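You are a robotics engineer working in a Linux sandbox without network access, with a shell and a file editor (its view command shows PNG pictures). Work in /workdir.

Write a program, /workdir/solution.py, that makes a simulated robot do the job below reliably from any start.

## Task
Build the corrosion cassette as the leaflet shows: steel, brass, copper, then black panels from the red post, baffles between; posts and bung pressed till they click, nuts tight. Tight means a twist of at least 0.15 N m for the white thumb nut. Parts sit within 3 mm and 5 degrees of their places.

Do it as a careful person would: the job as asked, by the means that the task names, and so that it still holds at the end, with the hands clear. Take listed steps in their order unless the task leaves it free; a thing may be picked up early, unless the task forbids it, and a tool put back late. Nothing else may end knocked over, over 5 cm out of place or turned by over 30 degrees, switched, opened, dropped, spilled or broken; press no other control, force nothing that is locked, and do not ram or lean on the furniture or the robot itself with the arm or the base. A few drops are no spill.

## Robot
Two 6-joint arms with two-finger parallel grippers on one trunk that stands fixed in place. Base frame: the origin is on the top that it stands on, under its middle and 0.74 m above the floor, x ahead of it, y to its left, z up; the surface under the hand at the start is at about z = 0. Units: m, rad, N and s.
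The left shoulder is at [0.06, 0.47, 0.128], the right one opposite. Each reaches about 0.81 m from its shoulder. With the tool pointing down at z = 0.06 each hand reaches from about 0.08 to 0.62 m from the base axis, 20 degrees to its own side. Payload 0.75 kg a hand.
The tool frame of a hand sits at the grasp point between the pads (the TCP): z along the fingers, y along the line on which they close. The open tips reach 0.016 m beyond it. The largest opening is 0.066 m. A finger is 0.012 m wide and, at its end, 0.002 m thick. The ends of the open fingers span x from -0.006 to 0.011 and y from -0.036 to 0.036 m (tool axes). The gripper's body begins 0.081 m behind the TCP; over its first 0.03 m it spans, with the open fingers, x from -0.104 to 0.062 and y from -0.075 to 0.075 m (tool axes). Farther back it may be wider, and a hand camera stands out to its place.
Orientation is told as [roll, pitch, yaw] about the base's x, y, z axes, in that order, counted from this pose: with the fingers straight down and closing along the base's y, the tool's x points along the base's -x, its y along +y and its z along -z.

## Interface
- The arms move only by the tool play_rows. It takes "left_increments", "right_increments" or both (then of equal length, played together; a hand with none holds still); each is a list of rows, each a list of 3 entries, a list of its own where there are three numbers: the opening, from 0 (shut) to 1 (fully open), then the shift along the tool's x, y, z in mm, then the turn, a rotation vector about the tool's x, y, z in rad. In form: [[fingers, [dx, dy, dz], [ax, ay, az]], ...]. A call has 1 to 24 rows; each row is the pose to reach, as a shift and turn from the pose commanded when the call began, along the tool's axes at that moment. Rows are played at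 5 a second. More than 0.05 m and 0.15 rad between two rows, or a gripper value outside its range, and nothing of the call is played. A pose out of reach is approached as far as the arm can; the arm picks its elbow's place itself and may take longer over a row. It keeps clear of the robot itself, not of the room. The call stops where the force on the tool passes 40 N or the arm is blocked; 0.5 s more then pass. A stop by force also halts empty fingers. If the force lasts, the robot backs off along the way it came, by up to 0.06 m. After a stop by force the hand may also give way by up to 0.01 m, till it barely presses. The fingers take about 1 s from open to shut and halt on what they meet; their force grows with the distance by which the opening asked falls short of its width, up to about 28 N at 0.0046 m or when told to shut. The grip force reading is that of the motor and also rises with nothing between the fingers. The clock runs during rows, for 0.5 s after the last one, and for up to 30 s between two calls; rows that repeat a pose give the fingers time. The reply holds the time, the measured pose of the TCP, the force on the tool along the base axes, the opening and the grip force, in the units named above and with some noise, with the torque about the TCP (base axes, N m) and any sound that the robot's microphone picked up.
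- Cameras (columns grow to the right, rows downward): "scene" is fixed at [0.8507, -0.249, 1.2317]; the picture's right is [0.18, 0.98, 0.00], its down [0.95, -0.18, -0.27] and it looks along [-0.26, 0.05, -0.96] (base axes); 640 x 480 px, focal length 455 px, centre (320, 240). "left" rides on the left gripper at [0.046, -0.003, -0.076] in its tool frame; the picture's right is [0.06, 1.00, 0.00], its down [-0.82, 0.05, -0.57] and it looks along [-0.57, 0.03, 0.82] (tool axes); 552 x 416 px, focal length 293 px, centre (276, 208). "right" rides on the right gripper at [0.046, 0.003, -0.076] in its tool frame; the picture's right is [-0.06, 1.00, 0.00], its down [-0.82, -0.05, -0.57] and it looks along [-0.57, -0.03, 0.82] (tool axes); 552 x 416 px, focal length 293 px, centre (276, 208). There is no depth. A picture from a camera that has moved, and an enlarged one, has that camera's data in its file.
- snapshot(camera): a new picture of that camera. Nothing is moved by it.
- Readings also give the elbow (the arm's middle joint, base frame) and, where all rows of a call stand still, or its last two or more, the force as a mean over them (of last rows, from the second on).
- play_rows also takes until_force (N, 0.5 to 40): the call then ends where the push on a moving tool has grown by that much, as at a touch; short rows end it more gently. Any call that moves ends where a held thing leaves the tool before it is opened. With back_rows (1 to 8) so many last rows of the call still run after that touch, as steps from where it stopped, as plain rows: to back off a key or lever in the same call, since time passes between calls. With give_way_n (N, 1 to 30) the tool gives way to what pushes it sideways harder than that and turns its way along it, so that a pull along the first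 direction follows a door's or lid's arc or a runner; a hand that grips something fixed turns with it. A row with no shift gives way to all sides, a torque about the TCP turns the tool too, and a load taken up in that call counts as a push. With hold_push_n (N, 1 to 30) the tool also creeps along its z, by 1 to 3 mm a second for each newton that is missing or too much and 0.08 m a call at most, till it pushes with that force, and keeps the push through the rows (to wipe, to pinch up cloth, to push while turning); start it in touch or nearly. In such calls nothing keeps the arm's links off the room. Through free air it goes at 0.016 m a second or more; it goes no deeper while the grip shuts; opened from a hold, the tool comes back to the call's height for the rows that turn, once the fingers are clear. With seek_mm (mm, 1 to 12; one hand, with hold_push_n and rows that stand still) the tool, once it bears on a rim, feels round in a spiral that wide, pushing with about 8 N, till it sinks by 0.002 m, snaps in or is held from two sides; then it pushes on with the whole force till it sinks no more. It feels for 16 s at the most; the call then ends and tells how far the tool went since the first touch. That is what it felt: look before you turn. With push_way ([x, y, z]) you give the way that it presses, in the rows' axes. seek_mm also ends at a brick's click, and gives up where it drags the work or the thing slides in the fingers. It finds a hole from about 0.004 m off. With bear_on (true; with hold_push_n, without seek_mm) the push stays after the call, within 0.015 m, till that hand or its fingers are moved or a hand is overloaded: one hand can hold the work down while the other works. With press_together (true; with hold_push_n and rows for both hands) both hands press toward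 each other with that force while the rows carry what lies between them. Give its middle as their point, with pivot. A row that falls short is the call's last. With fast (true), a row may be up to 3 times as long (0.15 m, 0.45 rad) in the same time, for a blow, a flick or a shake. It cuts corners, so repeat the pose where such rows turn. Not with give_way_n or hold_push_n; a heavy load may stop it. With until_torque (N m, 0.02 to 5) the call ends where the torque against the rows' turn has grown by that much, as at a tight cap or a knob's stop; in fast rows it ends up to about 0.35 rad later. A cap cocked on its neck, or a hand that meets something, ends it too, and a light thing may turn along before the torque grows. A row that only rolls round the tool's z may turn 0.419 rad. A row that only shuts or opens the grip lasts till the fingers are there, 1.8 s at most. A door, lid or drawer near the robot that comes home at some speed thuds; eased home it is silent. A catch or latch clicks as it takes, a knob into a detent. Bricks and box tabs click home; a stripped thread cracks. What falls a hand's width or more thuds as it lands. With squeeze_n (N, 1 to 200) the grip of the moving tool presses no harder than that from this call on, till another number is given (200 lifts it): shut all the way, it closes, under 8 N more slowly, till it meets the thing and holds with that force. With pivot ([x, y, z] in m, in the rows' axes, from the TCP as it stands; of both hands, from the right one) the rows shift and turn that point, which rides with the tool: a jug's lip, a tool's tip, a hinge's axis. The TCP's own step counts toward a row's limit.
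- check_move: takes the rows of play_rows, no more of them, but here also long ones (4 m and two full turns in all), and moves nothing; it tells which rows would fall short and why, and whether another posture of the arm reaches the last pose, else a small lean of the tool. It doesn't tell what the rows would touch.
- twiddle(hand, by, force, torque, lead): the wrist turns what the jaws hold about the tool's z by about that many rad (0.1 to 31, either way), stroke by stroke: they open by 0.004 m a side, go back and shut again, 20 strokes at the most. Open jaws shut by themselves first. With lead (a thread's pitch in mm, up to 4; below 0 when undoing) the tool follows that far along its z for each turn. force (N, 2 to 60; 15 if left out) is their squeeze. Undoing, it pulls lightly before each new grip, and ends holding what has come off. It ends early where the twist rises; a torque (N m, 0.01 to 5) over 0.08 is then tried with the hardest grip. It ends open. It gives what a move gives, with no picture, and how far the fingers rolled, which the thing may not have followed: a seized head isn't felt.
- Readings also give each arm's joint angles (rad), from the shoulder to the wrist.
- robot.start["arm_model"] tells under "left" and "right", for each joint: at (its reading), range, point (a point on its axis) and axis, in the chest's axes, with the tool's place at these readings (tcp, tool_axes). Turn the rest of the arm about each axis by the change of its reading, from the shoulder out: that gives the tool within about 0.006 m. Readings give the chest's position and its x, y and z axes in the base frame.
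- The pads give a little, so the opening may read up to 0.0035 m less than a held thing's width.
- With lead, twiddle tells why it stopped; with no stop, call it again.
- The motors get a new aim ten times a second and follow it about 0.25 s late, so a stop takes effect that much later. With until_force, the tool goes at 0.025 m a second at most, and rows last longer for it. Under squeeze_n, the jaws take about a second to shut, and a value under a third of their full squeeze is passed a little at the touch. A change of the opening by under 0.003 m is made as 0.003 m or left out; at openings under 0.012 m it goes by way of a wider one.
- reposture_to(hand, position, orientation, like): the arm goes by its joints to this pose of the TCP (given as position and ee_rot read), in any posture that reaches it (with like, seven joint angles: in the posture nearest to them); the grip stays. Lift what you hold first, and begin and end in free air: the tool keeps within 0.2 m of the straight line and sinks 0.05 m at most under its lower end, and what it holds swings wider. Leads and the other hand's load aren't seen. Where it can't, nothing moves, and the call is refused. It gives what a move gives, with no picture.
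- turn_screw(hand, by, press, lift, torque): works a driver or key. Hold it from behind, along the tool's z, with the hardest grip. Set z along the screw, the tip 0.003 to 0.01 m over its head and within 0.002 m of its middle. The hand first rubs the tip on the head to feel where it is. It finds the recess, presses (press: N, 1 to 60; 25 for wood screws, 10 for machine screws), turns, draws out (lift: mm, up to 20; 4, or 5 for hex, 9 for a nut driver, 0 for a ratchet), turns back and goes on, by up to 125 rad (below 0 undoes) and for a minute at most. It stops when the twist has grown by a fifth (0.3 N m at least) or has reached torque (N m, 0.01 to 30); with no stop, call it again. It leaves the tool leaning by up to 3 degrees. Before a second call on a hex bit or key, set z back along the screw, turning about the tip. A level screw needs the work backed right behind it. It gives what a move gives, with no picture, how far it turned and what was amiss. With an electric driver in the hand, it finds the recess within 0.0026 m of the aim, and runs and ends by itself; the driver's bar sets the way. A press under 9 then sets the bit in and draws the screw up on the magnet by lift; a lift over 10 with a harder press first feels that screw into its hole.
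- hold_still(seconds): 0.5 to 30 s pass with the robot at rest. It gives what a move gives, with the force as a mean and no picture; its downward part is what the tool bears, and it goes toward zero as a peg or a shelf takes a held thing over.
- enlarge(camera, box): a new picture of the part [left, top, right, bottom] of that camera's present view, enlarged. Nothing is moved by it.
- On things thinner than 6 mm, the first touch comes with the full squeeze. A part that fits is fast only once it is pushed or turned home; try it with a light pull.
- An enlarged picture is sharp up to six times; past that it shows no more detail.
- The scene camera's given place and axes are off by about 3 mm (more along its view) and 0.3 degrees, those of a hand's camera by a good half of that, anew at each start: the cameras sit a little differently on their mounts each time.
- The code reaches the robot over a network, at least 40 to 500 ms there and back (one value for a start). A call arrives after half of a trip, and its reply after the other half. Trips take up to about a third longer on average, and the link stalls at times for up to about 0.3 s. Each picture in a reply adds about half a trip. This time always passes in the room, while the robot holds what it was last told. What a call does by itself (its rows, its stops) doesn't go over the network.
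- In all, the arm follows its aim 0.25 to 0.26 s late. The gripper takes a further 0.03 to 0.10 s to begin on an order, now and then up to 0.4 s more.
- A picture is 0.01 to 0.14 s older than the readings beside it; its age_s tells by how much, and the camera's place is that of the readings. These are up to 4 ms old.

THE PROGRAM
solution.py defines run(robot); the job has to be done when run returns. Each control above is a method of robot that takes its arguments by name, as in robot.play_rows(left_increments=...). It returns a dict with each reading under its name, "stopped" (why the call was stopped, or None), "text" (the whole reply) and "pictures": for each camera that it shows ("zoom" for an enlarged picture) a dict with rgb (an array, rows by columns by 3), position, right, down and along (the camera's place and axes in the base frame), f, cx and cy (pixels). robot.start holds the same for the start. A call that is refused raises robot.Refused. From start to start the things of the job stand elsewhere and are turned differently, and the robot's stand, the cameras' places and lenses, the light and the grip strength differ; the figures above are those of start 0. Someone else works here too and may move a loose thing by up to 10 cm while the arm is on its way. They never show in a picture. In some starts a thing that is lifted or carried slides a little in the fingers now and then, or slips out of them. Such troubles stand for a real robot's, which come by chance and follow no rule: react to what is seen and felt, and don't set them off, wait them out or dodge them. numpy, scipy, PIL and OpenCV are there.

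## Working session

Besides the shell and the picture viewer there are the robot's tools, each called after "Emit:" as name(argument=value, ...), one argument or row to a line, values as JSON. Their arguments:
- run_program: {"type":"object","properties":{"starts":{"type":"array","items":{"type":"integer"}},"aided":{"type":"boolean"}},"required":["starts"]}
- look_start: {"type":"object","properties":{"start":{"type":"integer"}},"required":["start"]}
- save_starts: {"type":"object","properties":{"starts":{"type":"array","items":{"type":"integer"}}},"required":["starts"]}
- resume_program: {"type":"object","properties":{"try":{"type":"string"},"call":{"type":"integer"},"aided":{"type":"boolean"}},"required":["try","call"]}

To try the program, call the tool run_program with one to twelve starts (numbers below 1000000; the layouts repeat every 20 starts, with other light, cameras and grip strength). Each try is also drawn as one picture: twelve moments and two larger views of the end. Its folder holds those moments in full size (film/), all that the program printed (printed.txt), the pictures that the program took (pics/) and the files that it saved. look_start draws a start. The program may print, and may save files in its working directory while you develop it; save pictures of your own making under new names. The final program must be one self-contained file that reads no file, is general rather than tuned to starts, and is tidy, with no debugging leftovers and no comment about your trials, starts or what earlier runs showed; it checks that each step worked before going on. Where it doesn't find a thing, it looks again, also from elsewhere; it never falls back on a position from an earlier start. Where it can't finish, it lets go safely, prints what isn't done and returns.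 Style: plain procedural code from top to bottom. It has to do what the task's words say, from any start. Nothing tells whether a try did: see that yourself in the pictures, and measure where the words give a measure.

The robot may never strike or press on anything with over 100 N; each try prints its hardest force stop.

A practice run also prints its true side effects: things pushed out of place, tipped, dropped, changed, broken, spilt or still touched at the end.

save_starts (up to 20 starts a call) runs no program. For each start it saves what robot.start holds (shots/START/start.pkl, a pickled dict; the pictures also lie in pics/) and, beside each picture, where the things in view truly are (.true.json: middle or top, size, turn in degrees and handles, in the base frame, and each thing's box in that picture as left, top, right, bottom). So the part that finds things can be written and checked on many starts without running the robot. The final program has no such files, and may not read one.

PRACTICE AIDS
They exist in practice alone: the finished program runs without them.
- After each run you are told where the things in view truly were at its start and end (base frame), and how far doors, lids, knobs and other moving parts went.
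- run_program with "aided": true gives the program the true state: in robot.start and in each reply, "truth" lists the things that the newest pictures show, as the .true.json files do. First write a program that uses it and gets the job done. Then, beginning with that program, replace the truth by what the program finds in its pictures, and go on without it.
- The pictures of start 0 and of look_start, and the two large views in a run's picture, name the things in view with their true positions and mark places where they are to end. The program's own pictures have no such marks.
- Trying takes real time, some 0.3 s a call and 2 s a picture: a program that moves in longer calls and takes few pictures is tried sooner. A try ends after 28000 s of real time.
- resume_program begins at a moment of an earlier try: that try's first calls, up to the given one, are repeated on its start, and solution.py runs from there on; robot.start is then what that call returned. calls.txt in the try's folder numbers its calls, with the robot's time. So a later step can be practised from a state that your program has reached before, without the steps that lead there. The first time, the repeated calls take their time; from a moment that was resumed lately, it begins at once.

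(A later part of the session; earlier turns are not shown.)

View /workdir/pics/a.png

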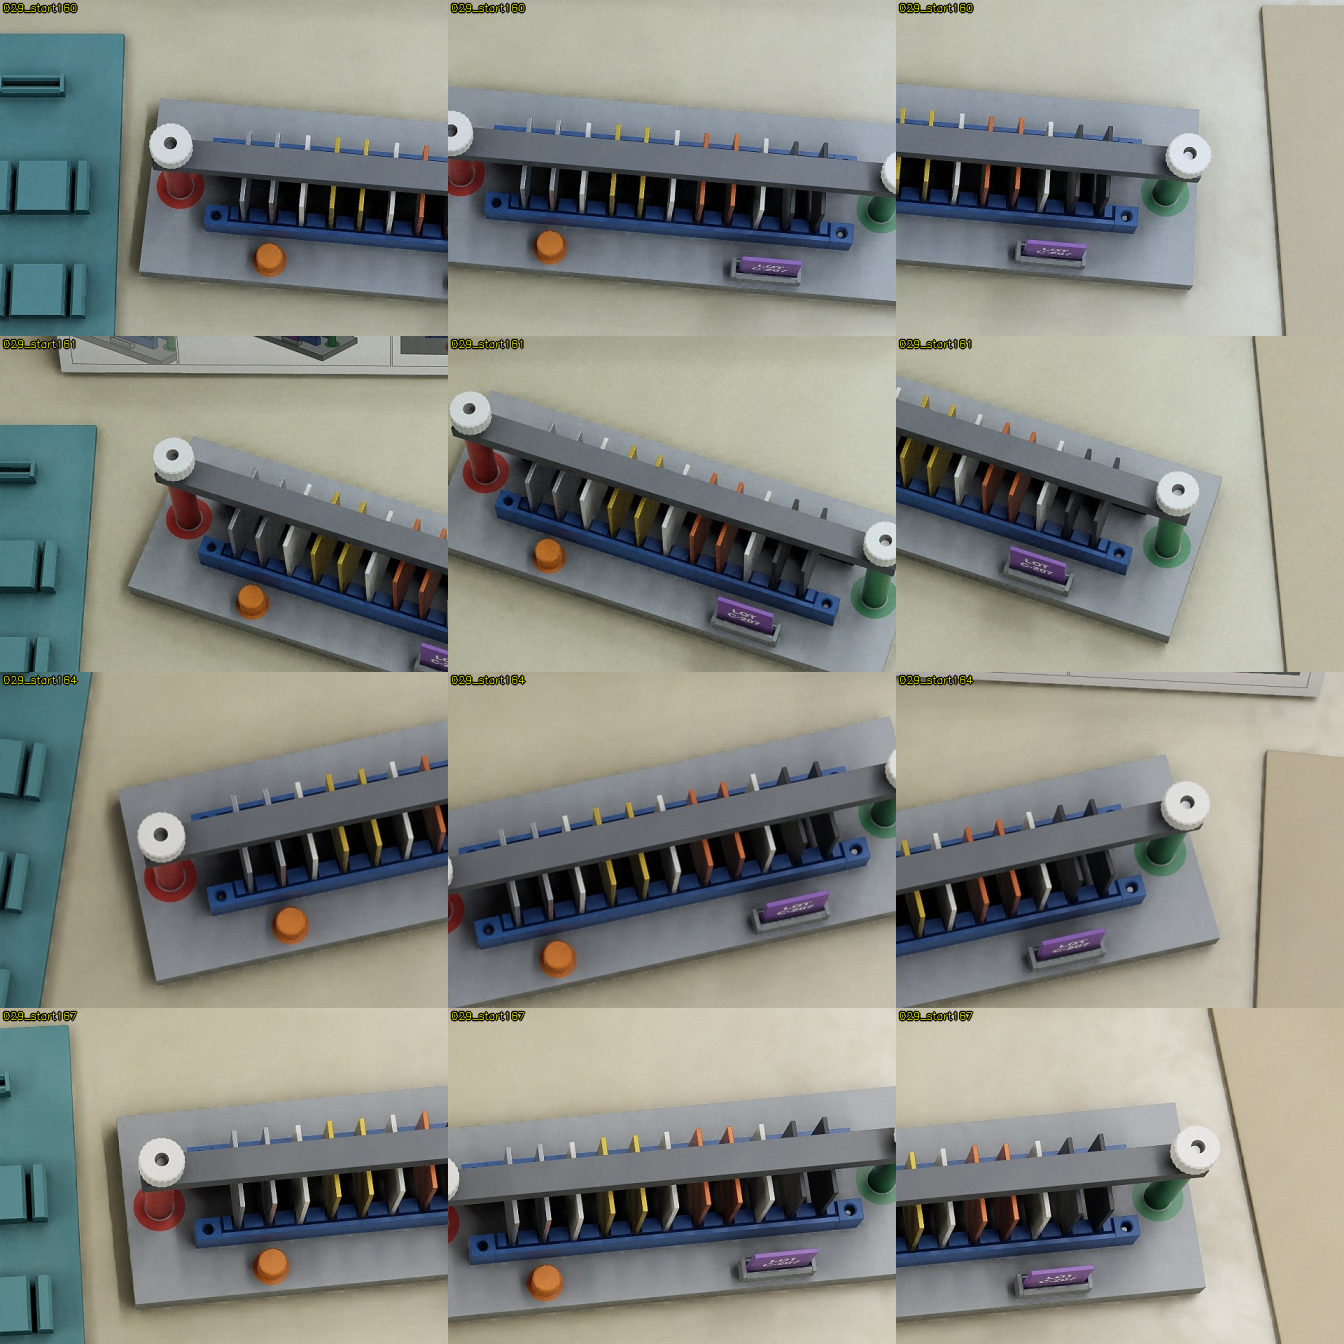

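```bash
cd /workdir/dev; cat p9b_handle.py
```

```text
# ---------------------------------------------------------------- handling parts

FIXTURES = ("base", "board", "rack")
PADS = np.array([3, 0, 12]) * MM


def in_tool_axes(name, millimetres, degrees):
    """A doubt about a held part that is given at the pads, along the tool's axes."""
    carry = adjoint(inv(NODES[name]["T"]) @ frame(p=PADS))
    return carry @ doubt(np.array(millimetres), np.array(degrees)) @ carry.T


def may_have_slid(name):
    """How far off a thing is looked for. A held one slides only along the pads, a large one only along the table."""
    node = NODES[name]
    if node["parent"] in HANDS:
        return in_tool_axes(name, [8, 1, 8], [4, 15, 2])
    if name in FIXTURES:
        return upright_doubt(where(name), [8, 8, 0], [0, 0, 3])
    return doubt(0, 0) if node.get("done") else doubt(4, 7) if "place" in node else doubt(10, 12)


def after_contact(name):
    """A touch may have shifted a thing a little on the table, or in the fingers."""
    held = NODES[name]["parent"] in HANDS
    loosen(name, in_tool_axes(name, [1, 0.3, 1], [2, 2, 1]) if held else upright_doubt(where(name), [0.6, 0.6, 0], [0, 0, 0.25]))


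def hold(hand, name, grip, width):
    """Note a part as held. The pads centre it and square it; along them it stays as it was met."""
    met = step_of(inv(where(hand)) @ where(name) @ grip) * [1, 0, 1, 0, 1, 0]
    for arm in ARM.values():
        arm["holds"] = None if arm["holds"] == name else arm["holds"]
    set_node(name, frame_of(met) @ inv(grip), np.zeros((6, 6)), hand, width=width, known=True)
    loosen(name, in_tool_axes(name, [1.2, 0.5, 1.2], [2.5, 2.5, 1.5]))
    ARM[hand]["holds"] = name


def let_go(hand, parent, gap):
    name, ARM[hand]["holds"] = ARM[hand]["holds"], None
    set_fingers(hand, NODES[name]["width"] + gap)
    attach(name, parent)
    loosen(name, doubt(1.5, 2.5))


def lift(hand):
    play(hand, line_to(hand, moved(where(hand), 0.035 * Z), 6 * MM), free=False)


def back_off(hand):
    """Draw a hand back along its fingers, or more steeply if something stands behind it, till they can open and shut freely."""
    span = patch([3], range(-33, 34, 3), [14])
    for _ in range(3):
        back = -0.045 * where(hand)[:3, 2]
        ways = [line_to(hand, moved(where(hand), back + share * (0.045 * Z - back))) for share in (0, 0.4, 0.8)]
        rooms = [min(room_at(apply(tool_at(hand, way), GRIPPER_SKIN)).min(), 10 * MM) for way in ways]
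        play(hand, ways[np.argmax(rooms)], free=False)
        if room_at(apply(where(hand), span)).min() > 0:
            break


def look(camera, names, points):
    """Take a picture of some points and measure some things in it; tells of each whether it is there."""
    view = picture_of(camera, points)
    return [measure(name, view, stray=may_have_slid(name)) for name in names]


def measure_fixtures(view, least=None):
    """Measure the base and the boards in a picture; tells which of them are not where they should be."""
    return [name for name in FIXTURES if is_known(name) and measure(name, view, least, may_have_slid(name)) is False]


def check_fixtures():
    """Close up, one slot looks like the next; so see from above that nobody has moved the base or a board."""
    gone = measure_fixtures(picture_of("scene", np.concatenate([corners_of(name) for name in FIXTURES]), 0), 0.45)
    if gone:
        raise Trouble(f"the {gone[0]} has been moved")


def find_roll(name, view):
    """A post that has fallen may have rolled any way; its square peg tells."""
    screens, spread = screens_for(view["camera"], [name]), doubt(0.3, [0.4, 0.4, 8])
    fits = [fit([refresh(view)], [(POST, np.eye(4))], where(name) @ frame(turn(Z, roll)), spread, screens, most=2000)
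            for roll in range(-30, 46, 15)]
    found = max(fits, key=lambda entry: entry[3] * (entry[2] - 0.6))[0]
    NODES[name]["T"] = NODES[name]["T"] @ frame(turn(Z, heading((inv(where(name)) @ found)[:3, 0])))


def rule_out_lookalikes(name, view):
    """From afar a loose part may be mistaken for itself turned over or, if it is a rail, moved along by some teeth."""
    kind, T = NODES[name]["kind"], where(name)
    others = [frame(turn(axis, 180), kind["middle"]) @ frame(p=-kind["middle"]) for axis in (X, Y, Z)]
    others = [] if kind is KINDS["panel"] or kind is KINDS["tag"] else others[:1] if len(kind["turns"]) > 1 else others
    others += [shift(x, 0, 0) for x in SLOTS if x and kind is KINDS["rail"]]
    screens, spread, fits = screens_for(view["camera"], [name]), doubt(2.5, np.clip(0.2 / kind["size"], 1.5, 8)), []
    for other in [np.eye(4)] + others:
        found, _, share, count = fit([refresh(view)], [(kind["form"], np.eye(4))], T @ other, spread, screens, most=1500)
        fits.append((count * (share - 0.6) * (1 if fits else 1.08) - 10 * bool(fits), found))
    best = max(range(len(fits)), key=lambda k: fits[k][0])
    if best and fits[best][0] > 0:
        set_node(name, fits[best][1], spread)
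        measure(name, view)


def close_in(hand, name, grip, width):
    """Come up to a part, look at it, put the fingers round it and shut them. False if it lies otherwise than planned."""
    node, planned = NODES[name], where(name) @ grip
    ARM[hand]["opening"] = min(FULL_OPENING, width + 36 * MM)
    travel(hand, joints_to(hand, planned @ STANDOFF), node["parent"] not in HANDS)
    check_fixtures()
    view = picture_of(hand, np.r_[corners_of(name), apply(planned, patch((-30, 30), (-30, 30), [15]))])
    measure_fixtures(view)
    seen = measure(name, view, stray=may_have_slid(name) + doubt(2, 1))
    if node["parent"] is None:
        rule_out_lookalikes(name, view)
        seen = seen or measure(name, view)
        if node["kind"] is KINDS["post"] and where(name)[2, 2] < 0.7:
            find_roll(name, view)
    if not seen:
        node["known"] = node["parent"] in HANDS
        raise Trouble(f"the {name} is not where it was")
    off = step_of(inv(planned) @ where(name) @ grip)
    if np.linalg.norm(off[:3]) > 9 * MM or np.linalg.norm(off[3:]) > 0.2:
        return False
    ARM[hand]["opening"] = min(FULL_OPENING, width + GAPE)
    stages = ((shift(0, 0, -28), 2 * MM), (np.eye(4), 1 * MM))
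    if all(settle(hand, where(name) @ grip @ back, within, 4) < 5.5 * MM for back, within in stages):
        set_fingers(hand, 0)
        if grips_well(hand, width):
            return True
        set_fingers(hand, width + GAPE)
    back_off(hand)
    raise Trouble(f"the {hand} hand has missed the {name}")


def check_hold(name):
    """See how a part sits in its hand."""
    loosen(name, in_tool_axes(name, [1, 0.2, 1], [1, 2, 0.5]))
    return look(NODES[name]["parent"], [name], corners_of(name))[0]


def take(hand, name, grip, width, skew):
    """Take up a part and lift it clear."""
    support = NODES[name]["parent"]
    if close_in(hand, name, grip @ skew, width):
        NODES[name]["source"] = where(name)
        hold(hand, name, grip, width)
        lift(hand)
        if support:
            after_contact(support)
        elif NODES[name]["kind"] is KINDS["post"]:
            loosen(name, doubt(0, [0, 0, 7]))
        check_hold(name)


def hand_over(name, grips):
    """Pass a part to the other hand, in the first of the grips for which the arms can meet."""
    giver = NODES[name]["parent"]
    taker = OTHER[giver]
    for grip, width in grips:
        posture = meeting(name, grip)
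        if posture is not None:
            break
    else:
        raise Trouble("the hands cannot meet")
    travel(giver, posture)
    before = NODES[name]["T"]
    check_hold(name)
    if not has_slid(name, before) and close_in(taker, name, grip, width):
        gap = NODES[name]["width"] + GAPE
        ARM[giver]["holds"] = None
        set_fingers(giver, gap)
        hold(taker, name, grip, width)
        back_off(giver)
        check_hold(name)


def turned_by(name, T):
    """By how many degrees a frame turns a part; a round one may spin freely."""
    return angle(T[:3, 2], Z) if len(NODES[name]["kind"]["turns"]) > 4 else np.degrees(np.linalg.norm(rotvec(T[:3, :3])))


def has_slid(name, before):
    """Whether a held part sits so differently in its hand that the plan for it no longer stands."""
    pads = apply(inv(before), PADS) - apply(inv(NODES[name]["T"]), PADS)
    return np.linalg.norm(pads) > 4 * MM or turned_by(name, inv(before) @ NODES[name]["T"]) > 7


def tool_for(name, T):
    """The tool frame that brings a held part to T."""
    return T @ inv(NODES[name]["T"])


def set_down(name, spot):
    """Put a part down for a while."""
    hand, before = NODES[name]["parent"], NODES[name]["T"]
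    travel(hand, joints_to(hand, tool_for(name, moved(spot, 0.03 * Z))))
    check_hold(name)
    if has_slid(name, before):
        return
    settle(hand, tool_for(name, moved(spot, 6 * MM * Z)), 2 * MM)
    play(hand, line_to(hand, tool_for(name, moved(spot, -1.5 * MM * Z)), 3 * MM), free=False)
    let_go(hand, None, GAPE)
    back_off(hand)
    view = picture_of(hand, np.r_[corners_of(name), apply(spot, patch((-30, 30), (-30, 30), (-30, 30)))])
    measure_fixtures(view)
    if not measure(name, view, stray=may_have_slid(name)):
        raise Trouble(f"the {name} has not stayed where it was put")


# ---------------------------------------------------------------- putting parts in their places

def seat_points(name, goal):
    """Points on the lower end of a held part, and points round the mouth of its place."""
    kind = NODES[name]["kind"]
    low = kind["skin"][kind["skin"][:, 2] < kind["skin"][:, 2].min() + 22 * MM]
    low = low[RANDOM.permutation(len(low))[:40]]
    mouth = apply(where("base") @ goal, low * [1, 1, 0] + (low[:, 2].min() + kind["depth"] + 2 * MM) * Z)
    return apply(where(name), low), mouth


def watch(name, goal, hands):
    """See from the hands how a part stands against its place, and from above too if they leave a doubt."""
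    points = np.r_[corners_of(name), seat_points(name, goal)[1], apply(where("base") @ goal, patch((-35, 35), (-35, 35), [0]))]
    names = ["base"] + ["keeper"] * (NODES[name]["kind"] is KINDS["nut"]) + [name]
    seen = [look(hand, names, points) for hand in hands]
    if np.trace(spread_against(name, "base")[:3, :3]) > (0.8 * MM) ** 2 or not all(np.any(np.equal(seen, True), 0)):
        seen.append(look("scene", names, points))
    if not any(any(verdicts[:-1]) for verdicts in seen):
        raise Trouble("the base is not where it should be")
    if not any(verdicts[-1] for verdicts in seen):
        raise Trouble(f"the {name} is not where it should be")


def offset_of(name, goal):
    """How far a part's middle is from its place, along the axes of that place, and by how many degrees it is off."""
    middle, T = NODES[name]["kind"]["middle"], inv(where("base") @ goal) @ where(name)
    return apply(T, middle) - middle, turned_by(name, T)


def bear_down(hand, name, forces):
    """Push a part straight down, harder and harder, till it clicks. If it leans, its top is drawn upright."""
    aim, start, clicks = where(hand), where(hand)[:3, 3], LINK["clicks"]
    lean, held = lean_for(hand, where(name)[:3, 3], -Z), ARM[hand]["holds"]
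    for force in forces:
        if NODES[name]["kind"]["clicks"] and (held or force == forces[0]):
            lever = (apply(where(hand), PADS) - where(name)[:3, 3])[2] + 3 * MM
            aim = moved(aim, np.clip(-lever * where(name)[:3, 2] * [1, 1, 0], -2 * MM, 2 * MM))
        aim[2, 3] = where(hand)[2, 3]
        stopped = play(hand, joints_to(hand, aim) + np.outer([0.85, 1, 1, 1, 1], force * lean), free=False)
        if stopped or LINK["clicks"] > clicks or np.linalg.norm(where(hand)[:3, 3] - start) > 12 * MM:
            break
        if held:
            after_contact(name)
            look(OTHER[hand], ["base", name], np.r_[corners_of(name), apply(where(name), patch((-35, 35), (-35, 35), [0]))])
    play(hand, joints(hand) + np.outer([0.5, 0, 0], force * lean), free=False)
    after_contact("base")


def lower(name, goal, aside):
    """Bring a held part down into its place, and press it if it is a push fit.

    If it stands on the rim, it is slid round a little; if it still does, it is drawn up again."""
    node = NODES[name]
    hand, kind, clicks = node["parent"], node["kind"], LINK["clicks"]
    entered = max(kind["drop"] + 2 * MM, kind["depth"] - (2.5 if kind["clicks"] or kind is KINDS["nut"] else 4) * MM)

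    def above(height, beside=aside):
        return tool_for(name, moved(where("base") @ goal, beside + height * Z))

    def offset():
        after_contact(name)
        after_contact("base")
        watch(name, goal, (OTHER[hand], hand))
        return offset_of(name, goal)[0]

    settle(hand, above(kind["depth"] + 3 * MM), 0.8 * MM)
    for height in (max(kind["depth"] - 6 * MM, 0), kind["drop"] - 1.5 * MM):
        play(hand, line_to(hand, above(height), 2.5 * MM), free=False)
        if offset_of(name, goal)[0][2] > max(height + 2.5 * MM, kind["depth"] - 4 * MM):
            break
    off = offset()
    if kind["clicks"]:
        if LINK["clicks"] == clicks and (np.linalg.norm(off[:2]) < 2 * MM or off[2] < kind["depth"] - 2 * MM):
            bear_down(hand, name, range(8, 33, 4))
            off = offset()
    elif off[2] > entered and np.linalg.norm(off[:2]) < 3 * MM:
        circuit = np.r_[np.zeros((2, 3)), ring_points(1.2 * MM, 0, n=10), np.zeros((2, 3))]
        play(hand, joints_to(hand, np.array([above(off[2] - 4 * MM, beside) for beside in circuit])), free=False)
        if offset_of(name, goal)[0][2] < off[2] - 2 * MM:
            play(hand, line_to(hand, above(kind["drop"] - 1.5 * MM, 0), 2.5 * MM), free=False)
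            off = offset()
    node["clicked"] = LINK["clicks"] > clicks
    if node["clicked"] or off[2] < entered:
        return True
    play(hand, line_to(hand, moved(where(hand), 8 * MM * Z), 4 * MM), free=False)
    return False


def insert(name, goal):
    """Put a held part in its place and let go of it."""
    node = NODES[name]
    hand, kind, before = node["parent"], node["kind"], node["T"]
    other = OTHER[hand]
    travel(hand, joints_to(hand, tool_for(name, moved(where("base") @ goal, (kind["depth"] + 20 * MM) * Z))))
    check_fixtures()
    loosen(name, in_tool_axes(name, [1, 0.2, 1], [1, 2, 0.5]))
    ARM[other]["opening"] = FULL_OPENING
    own = unit((where(hand + " lens")[:3, 3] - where(name)[:3, 3]) * [1, 1, 0])
    aim_camera(other, [*seat_points(name, goal), apply(where(name), kind["hull"][-40:])], max(0.15, 1.8 * kind["size"]),
               lambda ways: 4 * np.abs(ways[:, 2] - 0.62) + 1.5 * (ways @ own) ** 2, [name], 4.0)
    watch(name, goal, (other, hand))
    for attempt in range(6):
        if has_slid(name, before):
            return
        settle(hand, tool_for(name, moved(where("base") @ goal, (kind["depth"] + 5 * MM) * Z)), 1.5 * MM)
        watch(name, goal, (other, hand))
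        if not has_slid(name, before) and lower(name, goal, turn(Z, 90 * attempt) @ X * MM * (attempt > 1)):
            break
    else:
        raise Trouble(f"the {name} does not go into its place")
    fall = offset_of(name, goal)[0][2] * (node["clicked"] or not kind["clicks"])
    let_go(hand, "base", SLACK)
    node.update(T=moved(node["T"], -fall * Z), place=goal)
    loosen(name, doubt(fall / MM * Z, 0))
    map_room()
    back_off(hand)
    watch(name, goal, (other, hand))


def push_home(name, forces):
    """Push on the crown of a part that stands in its place, with the lowest corners of the fingertips.

    A push fit that leans is pushed on its high side."""
    kind = NODES[name]["kind"]
    neck = 8 * MM * (kind is KINDS["post"])
    pokes = [grip @ shift(4.5 * np.sign(grip[2, 0] - 0.1), 0, 0) for grip, _, _ in grips_at([(0, 0, 0)], [Y], 0, TILTS, beyond=0)]
    pokes = kind["crown"] @ KINDS["nut"]["turns"][:, None] @ np.array(pokes)
    map_room([name])
    leaning = 3 * (1 + pokes[..., 2, 2]) + np.abs(pokes[..., 0, 1]) * (kind is KINDS["tag"])
    costs = np.array([tool_costs(hand, where(name) @ pokes, 2.5 * neck) + leaning for hand in HANDS])
    cost, (k, *at) = least(costs + RANDOM.uniform(0, 0.3, costs.shape))
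    if not np.isfinite(cost):
        raise Trouble(f"the {name} cannot be reached to push it home")
    hand, poke = HANDS[k], pokes[tuple(at)]
    map_room()
    ARM[hand]["opening"] = FULL_OPENING / 2
    travel(hand, joints_to(hand, where(name) @ poke @ STANDOFF))
    watch(name, NODES[name]["place"], [hand])
    slant = where(name)[:3, 2] * [1, 1, 0] * (kind is KINDS["bung"])
    touch = moved(where(name) @ poke, -unit(slant) * min(4 * MM, 0.08 * np.linalg.norm(slant)))
    ARM[hand]["opening"] = 2.5 * neck
    settle(hand, moved(touch, 6 * MM * Z))
    set_fingers(hand, 0)
    clicks, high = LINK["clicks"], 0 if kind["clicks"] else offset_of(name, NODES[name]["place"])[0][2]
    play(hand, line_to(hand, moved(touch, -max(high, 1.5 * MM) * Z), 2.5 * MM), free=False)
    bear_down(hand, name, forces)
    NODES[name]["clicked"] |= LINK["clicks"] > clicks
    loosen(name, doubt(np.array([1, 1, 4]), 4))
    set_fingers(hand, 2.5 * neck)
    back_off(hand)
    set_fingers(hand, FULL_OPENING / 2)
    watch(name, NODES[name]["place"], [hand])


def is_seated(name):
    """Whether a part that was put in its place sits there as it should; if it only stands high or leans, it is pushed home."""
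    node, kind = NODES[name], NODES[name]["kind"]
    for last in (False, False, False, True):
        off, turned = offset_of(name, node["place"])
        low = off[2] < (3 if kind is KINDS["nut"] else 1.8) * MM
        if kind["clicks"] and node["clicked"]:
            if last or low and angle(where(name)[:3, 2], Z) < 3.5:
                return True
        elif np.linalg.norm(off[:2]) > 4 * MM or turned > 8 + 8 * kind["clicks"] or off[2] > kind["depth"] - 2.5 * MM:
            return False
        elif low and (last or not kind["clicks"]):
            return True
        if not last:
            push_home(name, (4, 8) if not kind["clicks"] else range(12, 25 if node["clicked"] else 37, 4))
    return False


def bring(names, goal):
    """Bring one of these parts to a place on the base, and tell which."""
    for _ in range(12):
        names = [name for name in names if NODES[name]["parent"] in HANDS or "place" in NODES[name]] or names
        if "place" in NODES[names[0]]:
            if is_seated(names[0]):
                return names[0]
            del NODES[names[0]]["place"]
        held = NODES[names[0]]["parent"] in HANDS
        for handing, staging, enough in ((False, False, 4.5), (True, False, 11), (True, True, np.inf)):
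            map_room(names if len(names) == 1 else ())
            plan, options = prospects(names[0], goal, handing, staging), []
            for name in names:
                map_room([name])
                options.append((best_next(name, plan, handing) if held else best_take(name, plan, staging)) + (name,))
            cost, what, *how, name = min(options, key=lambda option: option[0])
            if cost < enough:
                break
        else:
            raise Trouble(f"there is no way to handle the {names[0]}")
        map_room()
        if not held:
            take(what, name, *how)
        elif what == "hand over":
            hand_over(name, *how)
        elif what == "set down":
            set_down(name, *how)
        else:
            insert(name, goal @ how[0])
    raise Trouble(f"the {names[0]} does not get to its place")
```

```bash
cd /workdir/dev; cat u.py | head -50
```

```text
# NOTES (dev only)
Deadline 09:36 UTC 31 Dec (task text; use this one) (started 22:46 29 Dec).
import glob,pickle,types,sys
from PIL import Image
from scipy.optimize import least_squares
for _f in sorted(glob.glob('/workdir/dev/p[0-9]*.py')): exec(compile(open(_f).read(),_f,'exec'))
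np.set_printoptions(linewidth=200,suppress=True,precision=2)
def load(run):
    f=sorted(glob.glob(f'/workdir/runs/{run}*/log.pkl'))[0]
    D=pickle.load(open(f,'rb'));begin(types.SimpleNamespace(start=D['start'])) if D['start'] else shot(int(f.split('start')[-1].split('/')[0].split('_')[0])%20);return D['log']
def pic(e):
    p=dict(list(e['pics'].values())[0])
    if p['rgb'].ndim<3: p['rgb']=cv2.imdecode(p['rgb'],1)[:,:,::-1].copy()
    return p
def vw(e): return view_of(pic(e),e['where'][e['args']['camera']+' lens'])
def sheet(ims,name='a',cols=3,scale=1):
    ims=[cv2.resize(i,None,fx=scale,fy=scale,interpolation=cv2.INTER_AREA if scale<1 else cv2.INTER_CUBIC) if scale!=1 else i for i in ims]
    h=max(i.shape[0] for i in ims);w=max(i.shape[1] for i in ims)
    W=np.zeros((h*((len(ims)+cols-1)//cols),w*cols,3),np.uint8)
    for k,i in enumerate(ims):
        W[h*(k//cols):h*(k//cols)+i.shape[0],w*(k%cols):w*(k%cols)+i.shape[1]]=i
    Image.fromarray(W).save('/workdir/pics/'+name+'.png')
def overlay(view,things,screens=(),scale=1,col=(255,0,255),im=None):
    if im is None: im=cv2.resize(view['rgb'],None,fx=scale,fy=scale,interpolation=cv2.INTER_CUBIC).copy()
    pts,_=visible_edges(view,things,screens,4000)
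    for u in project(view,pts):
        cv2.circle(im,tuple(np.rint((u+0.5)*scale-0.5).astype(int).tolist()),0 if scale<2 else 1,col,-1)
    return im
def label(im,t):
    im=np.ascontiguousarray(im);cv2.putText(im,str(t),(4,16),0,.5,(0,0,0),3);cv2.putText(im,str(t),(4,16),0,.5,(255,255,0),1);return im
def plot(series,name='a',w=700,h=200,cols=2):
    ims=[]
    for title,ys in series:
        im=np.full((h,w,3),255,np.uint8);lo=min(np.min(y) for y in ys);hi=max(np.max(y) for y in ys)+1e-9
        for y,c in zip(ys,[(255,0,0),(0,0,255),(0,160,0),(0,0,0)]):
            P=np.c_[np.linspace(5,w-5,len(y)),h-5-(np.array(y)-lo)/(hi-lo)*(h-25)].astype(np.int32)
            cv2.polylines(im,[P],False,c,1,cv2.LINE_AA)
            for p in P: cv2.circle(im,tuple(p.tolist()),2,c,-1)
        cv2.putText(im,f'{title} [{lo:.1f},{hi:.1f}]',(5,14),0,.5,(0,0,0));cv2.rectangle(im,(0,0),(w-1,h-1),(0,0,0));ims.append(im)
    sheet(ims,name,cols)
def scatter(series,name='a',w=420,h=300,cols=3):
    ims=[]
    for title,x,y in series:
        im=np.full((h,w,3),255,np.uint8);x=np.array(x);y=np.array(y)
        for a,b in zip(x,y): cv2.circle(im,(int(5+(a-x.min())/(np.ptp(x)+1e-9)*(w-10)),int(h-5-(b-y.min())/(np.ptp(y)+1e-9)*(h-25))),2,(200,0,0),-1)
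        cv2.putText(im,f'{title} x[{x.min():.1f},{x.max():.1f}] y[{y.min():.1f},{y.max():.1f}]',(5,14),0,.45,(0,0,0));cv2.rectangle(im,(0,0),(w-1,h-1),(0,0,0));ims.append(im)
    sheet(ims,name,cols)
def shot(i): 
    s=pickle.load(open(f'/workdir/shots/{i}/start.pkl','rb'));begin(types.SimpleNamespace(start=s));return s
def surv(i):
    D=pickle.load(open(sorted(glob.glob(f'/workdir/runs/*_start{i}/survey.pkl'))[-1],'rb'))
    begin(types.SimpleNamespace(start=D['start']));take_readings(D['last'])
```

```bash
cd /workdir/runs; for f in 0[12]*/log.txt; do awk -v f=$f '/STEP/{s=($3==0)} s&&/STEP 0/{n++} s&&/SOUND/{snd=snd" "$1$4} s&&/STOP/{st++} s&&/< lower/{lo=lo" | "$0} s&&/> push_home/{ph++} END{if(n)print f, "snd:"snd, "stops:"st+0, "push:"ph+0, substr(lo,1,150)}' $f; done
```

```text
021_start100/log.txt snd: [677]snap'] stops:1 push:2  | [99] < lower False [-2.3, 0.7, 6.5] 1.9 tilt 45 bend 1.19 | [115] < lower False [-1.0, -0.1, 16.9] 0.4 tilt 44 bend 1.20 | [126] < lower False [1.8
021_start102/log.txt snd: [371]snap'] stops:0 push:0  | [91] < lower False [1.0, 0.9, 11.6] 0.6 tilt 64 bend 1.80 | [99] < lower False [0.0, 0.9, 12.1] 0.1 tilt 65 bend 1.80 | [110] < lower False [-0.1, 
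021_start105/log.txt snd: stops:0 push:0  | [87] < lower False [-0.6, 1.5, 6.6] 0.9 tilt 44 bend 0.89 | [103] < lower False [-0.5, 0.1, 12.7] 0.8 tilt 45 bend 0.89 | [112] < lower False [-0.1
021_start109/log.txt snd: stops:0 push:0  | [73] < lower False [-0.2, -0.7, 13.8] 2.8 tilt 63 bend 0.67 | [81] < lower False [0.2, -0.1, 16.7] 0.7 tilt 66 bend 0.73 | [94] < lower False [0.2,
022_start100/log.txt snd: [101]snap'] stops:0 push:0  | [104] < lower True [-0.6, 0.7, 0.4] 0.3 tilt 44 bend 1.19
022_start102/log.txt snd: [93]snap'] stops:0 push:0  | [96] < lower True [-0.1, -0.4, -0.6] 0.1 tilt 59 bend 1.37
022_start105/log.txt snd: [98]snap'] stops:0 push:0  | [101] < lower True [0.2, 1.1, -0.4] 0.9 tilt 44 bend 0.95
022_start109/log.txt snd: [79]snap'] stops:0 push:0  | [82] < lower True [-0.3, 1.2, 0.3] 1.7 tilt 59 bend 0.64
023_start121/log.txt snd: [86]snap'] stops:0 push:0  | [87] < lower True [-0.3, 0.2, 0.2] 0.3 tilt 45 bend 1.59
023_start125/log.txt snd: [87]snap'] stops:0 push:0  | [88] < lower True [0.1, 0.6, -0.3] 0.8 tilt 44 bend 0.92
023_start131/log.txt snd: [75]snap'] stops:0 push:0  | [76] < lower True [-0.4, 0.3, 0.5] 1.2 tilt 60 bend 0.76
023_start139/log.txt snd: [204]snap'] stops:4 push:2  | [109] < lower True [-0.2, 1.1, 2.9] 7.3 tilt 59 bend 0.77 | [160] < lower True [-1.5, 0.7, 3.4] 8.3 tilt 52 bend 1.27
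024_start140/log.txt snd: [93]snap'] stops:0 push:1  | [96] < lower True [-0.4, 0.4, 0.5] 3.1 tilt 44 bend 1.21
024_start143/log.txt snd: [91]snap'] stops:0 push:0  | [94] < lower True [0.1, 0.0, 0.6] 0.7 tilt 45 bend 1.75
024_start148/log.txt snd: [94]snap'] stops:0 push:0  | [97] < lower True [-0.2, 0.1, 0.1] 0.7 tilt 45 bend 1.13
024_start159/log.txt snd: [94]snap'] stops:0 push:0  | [97] < lower True [-0.2, 0.2, 0.5] 0.7 tilt 44 bend 1.02
026_start11/log.txt snd: [128]snap'] stops:0 push:0  | [131] < lower True [-0.1, 0.1, 0.2] 0.9 tilt 44 bend 1.39
027_start17/log.txt snd: [59]thud, [60]thud, stops:0 push:0 
028_start0/log.txt snd: [127]snap'] stops:0 push:0  | [131] < lower True [-0.1, -0.2, 0.9] 2.3 tilt 44 bend 1.20
029_start160/log.txt snd: stops:4 push:3  | [111] < lower True [-0.2, 0.2, 0.3] 1.1 tilt 44 bend 1.20
029_start161/log.txt snd: [89]snap'] stops:0 push:0  | [93] < lower True [0.0, 0.1, -0.0] 0.5 tilt 59 bend 0.70
029_start164/log.txt snd: [101]snap'] stops:0 push:0  | [104] < lower True [0.0, 0.3, 1.5] 1.3 tilt 44 bend 0.95
029_start167/log.txt snd: stops:4 push:3  | [91] < lower True [0.1, 0.1, 0.0] 1.3 tilt 45 bend 0.84
```

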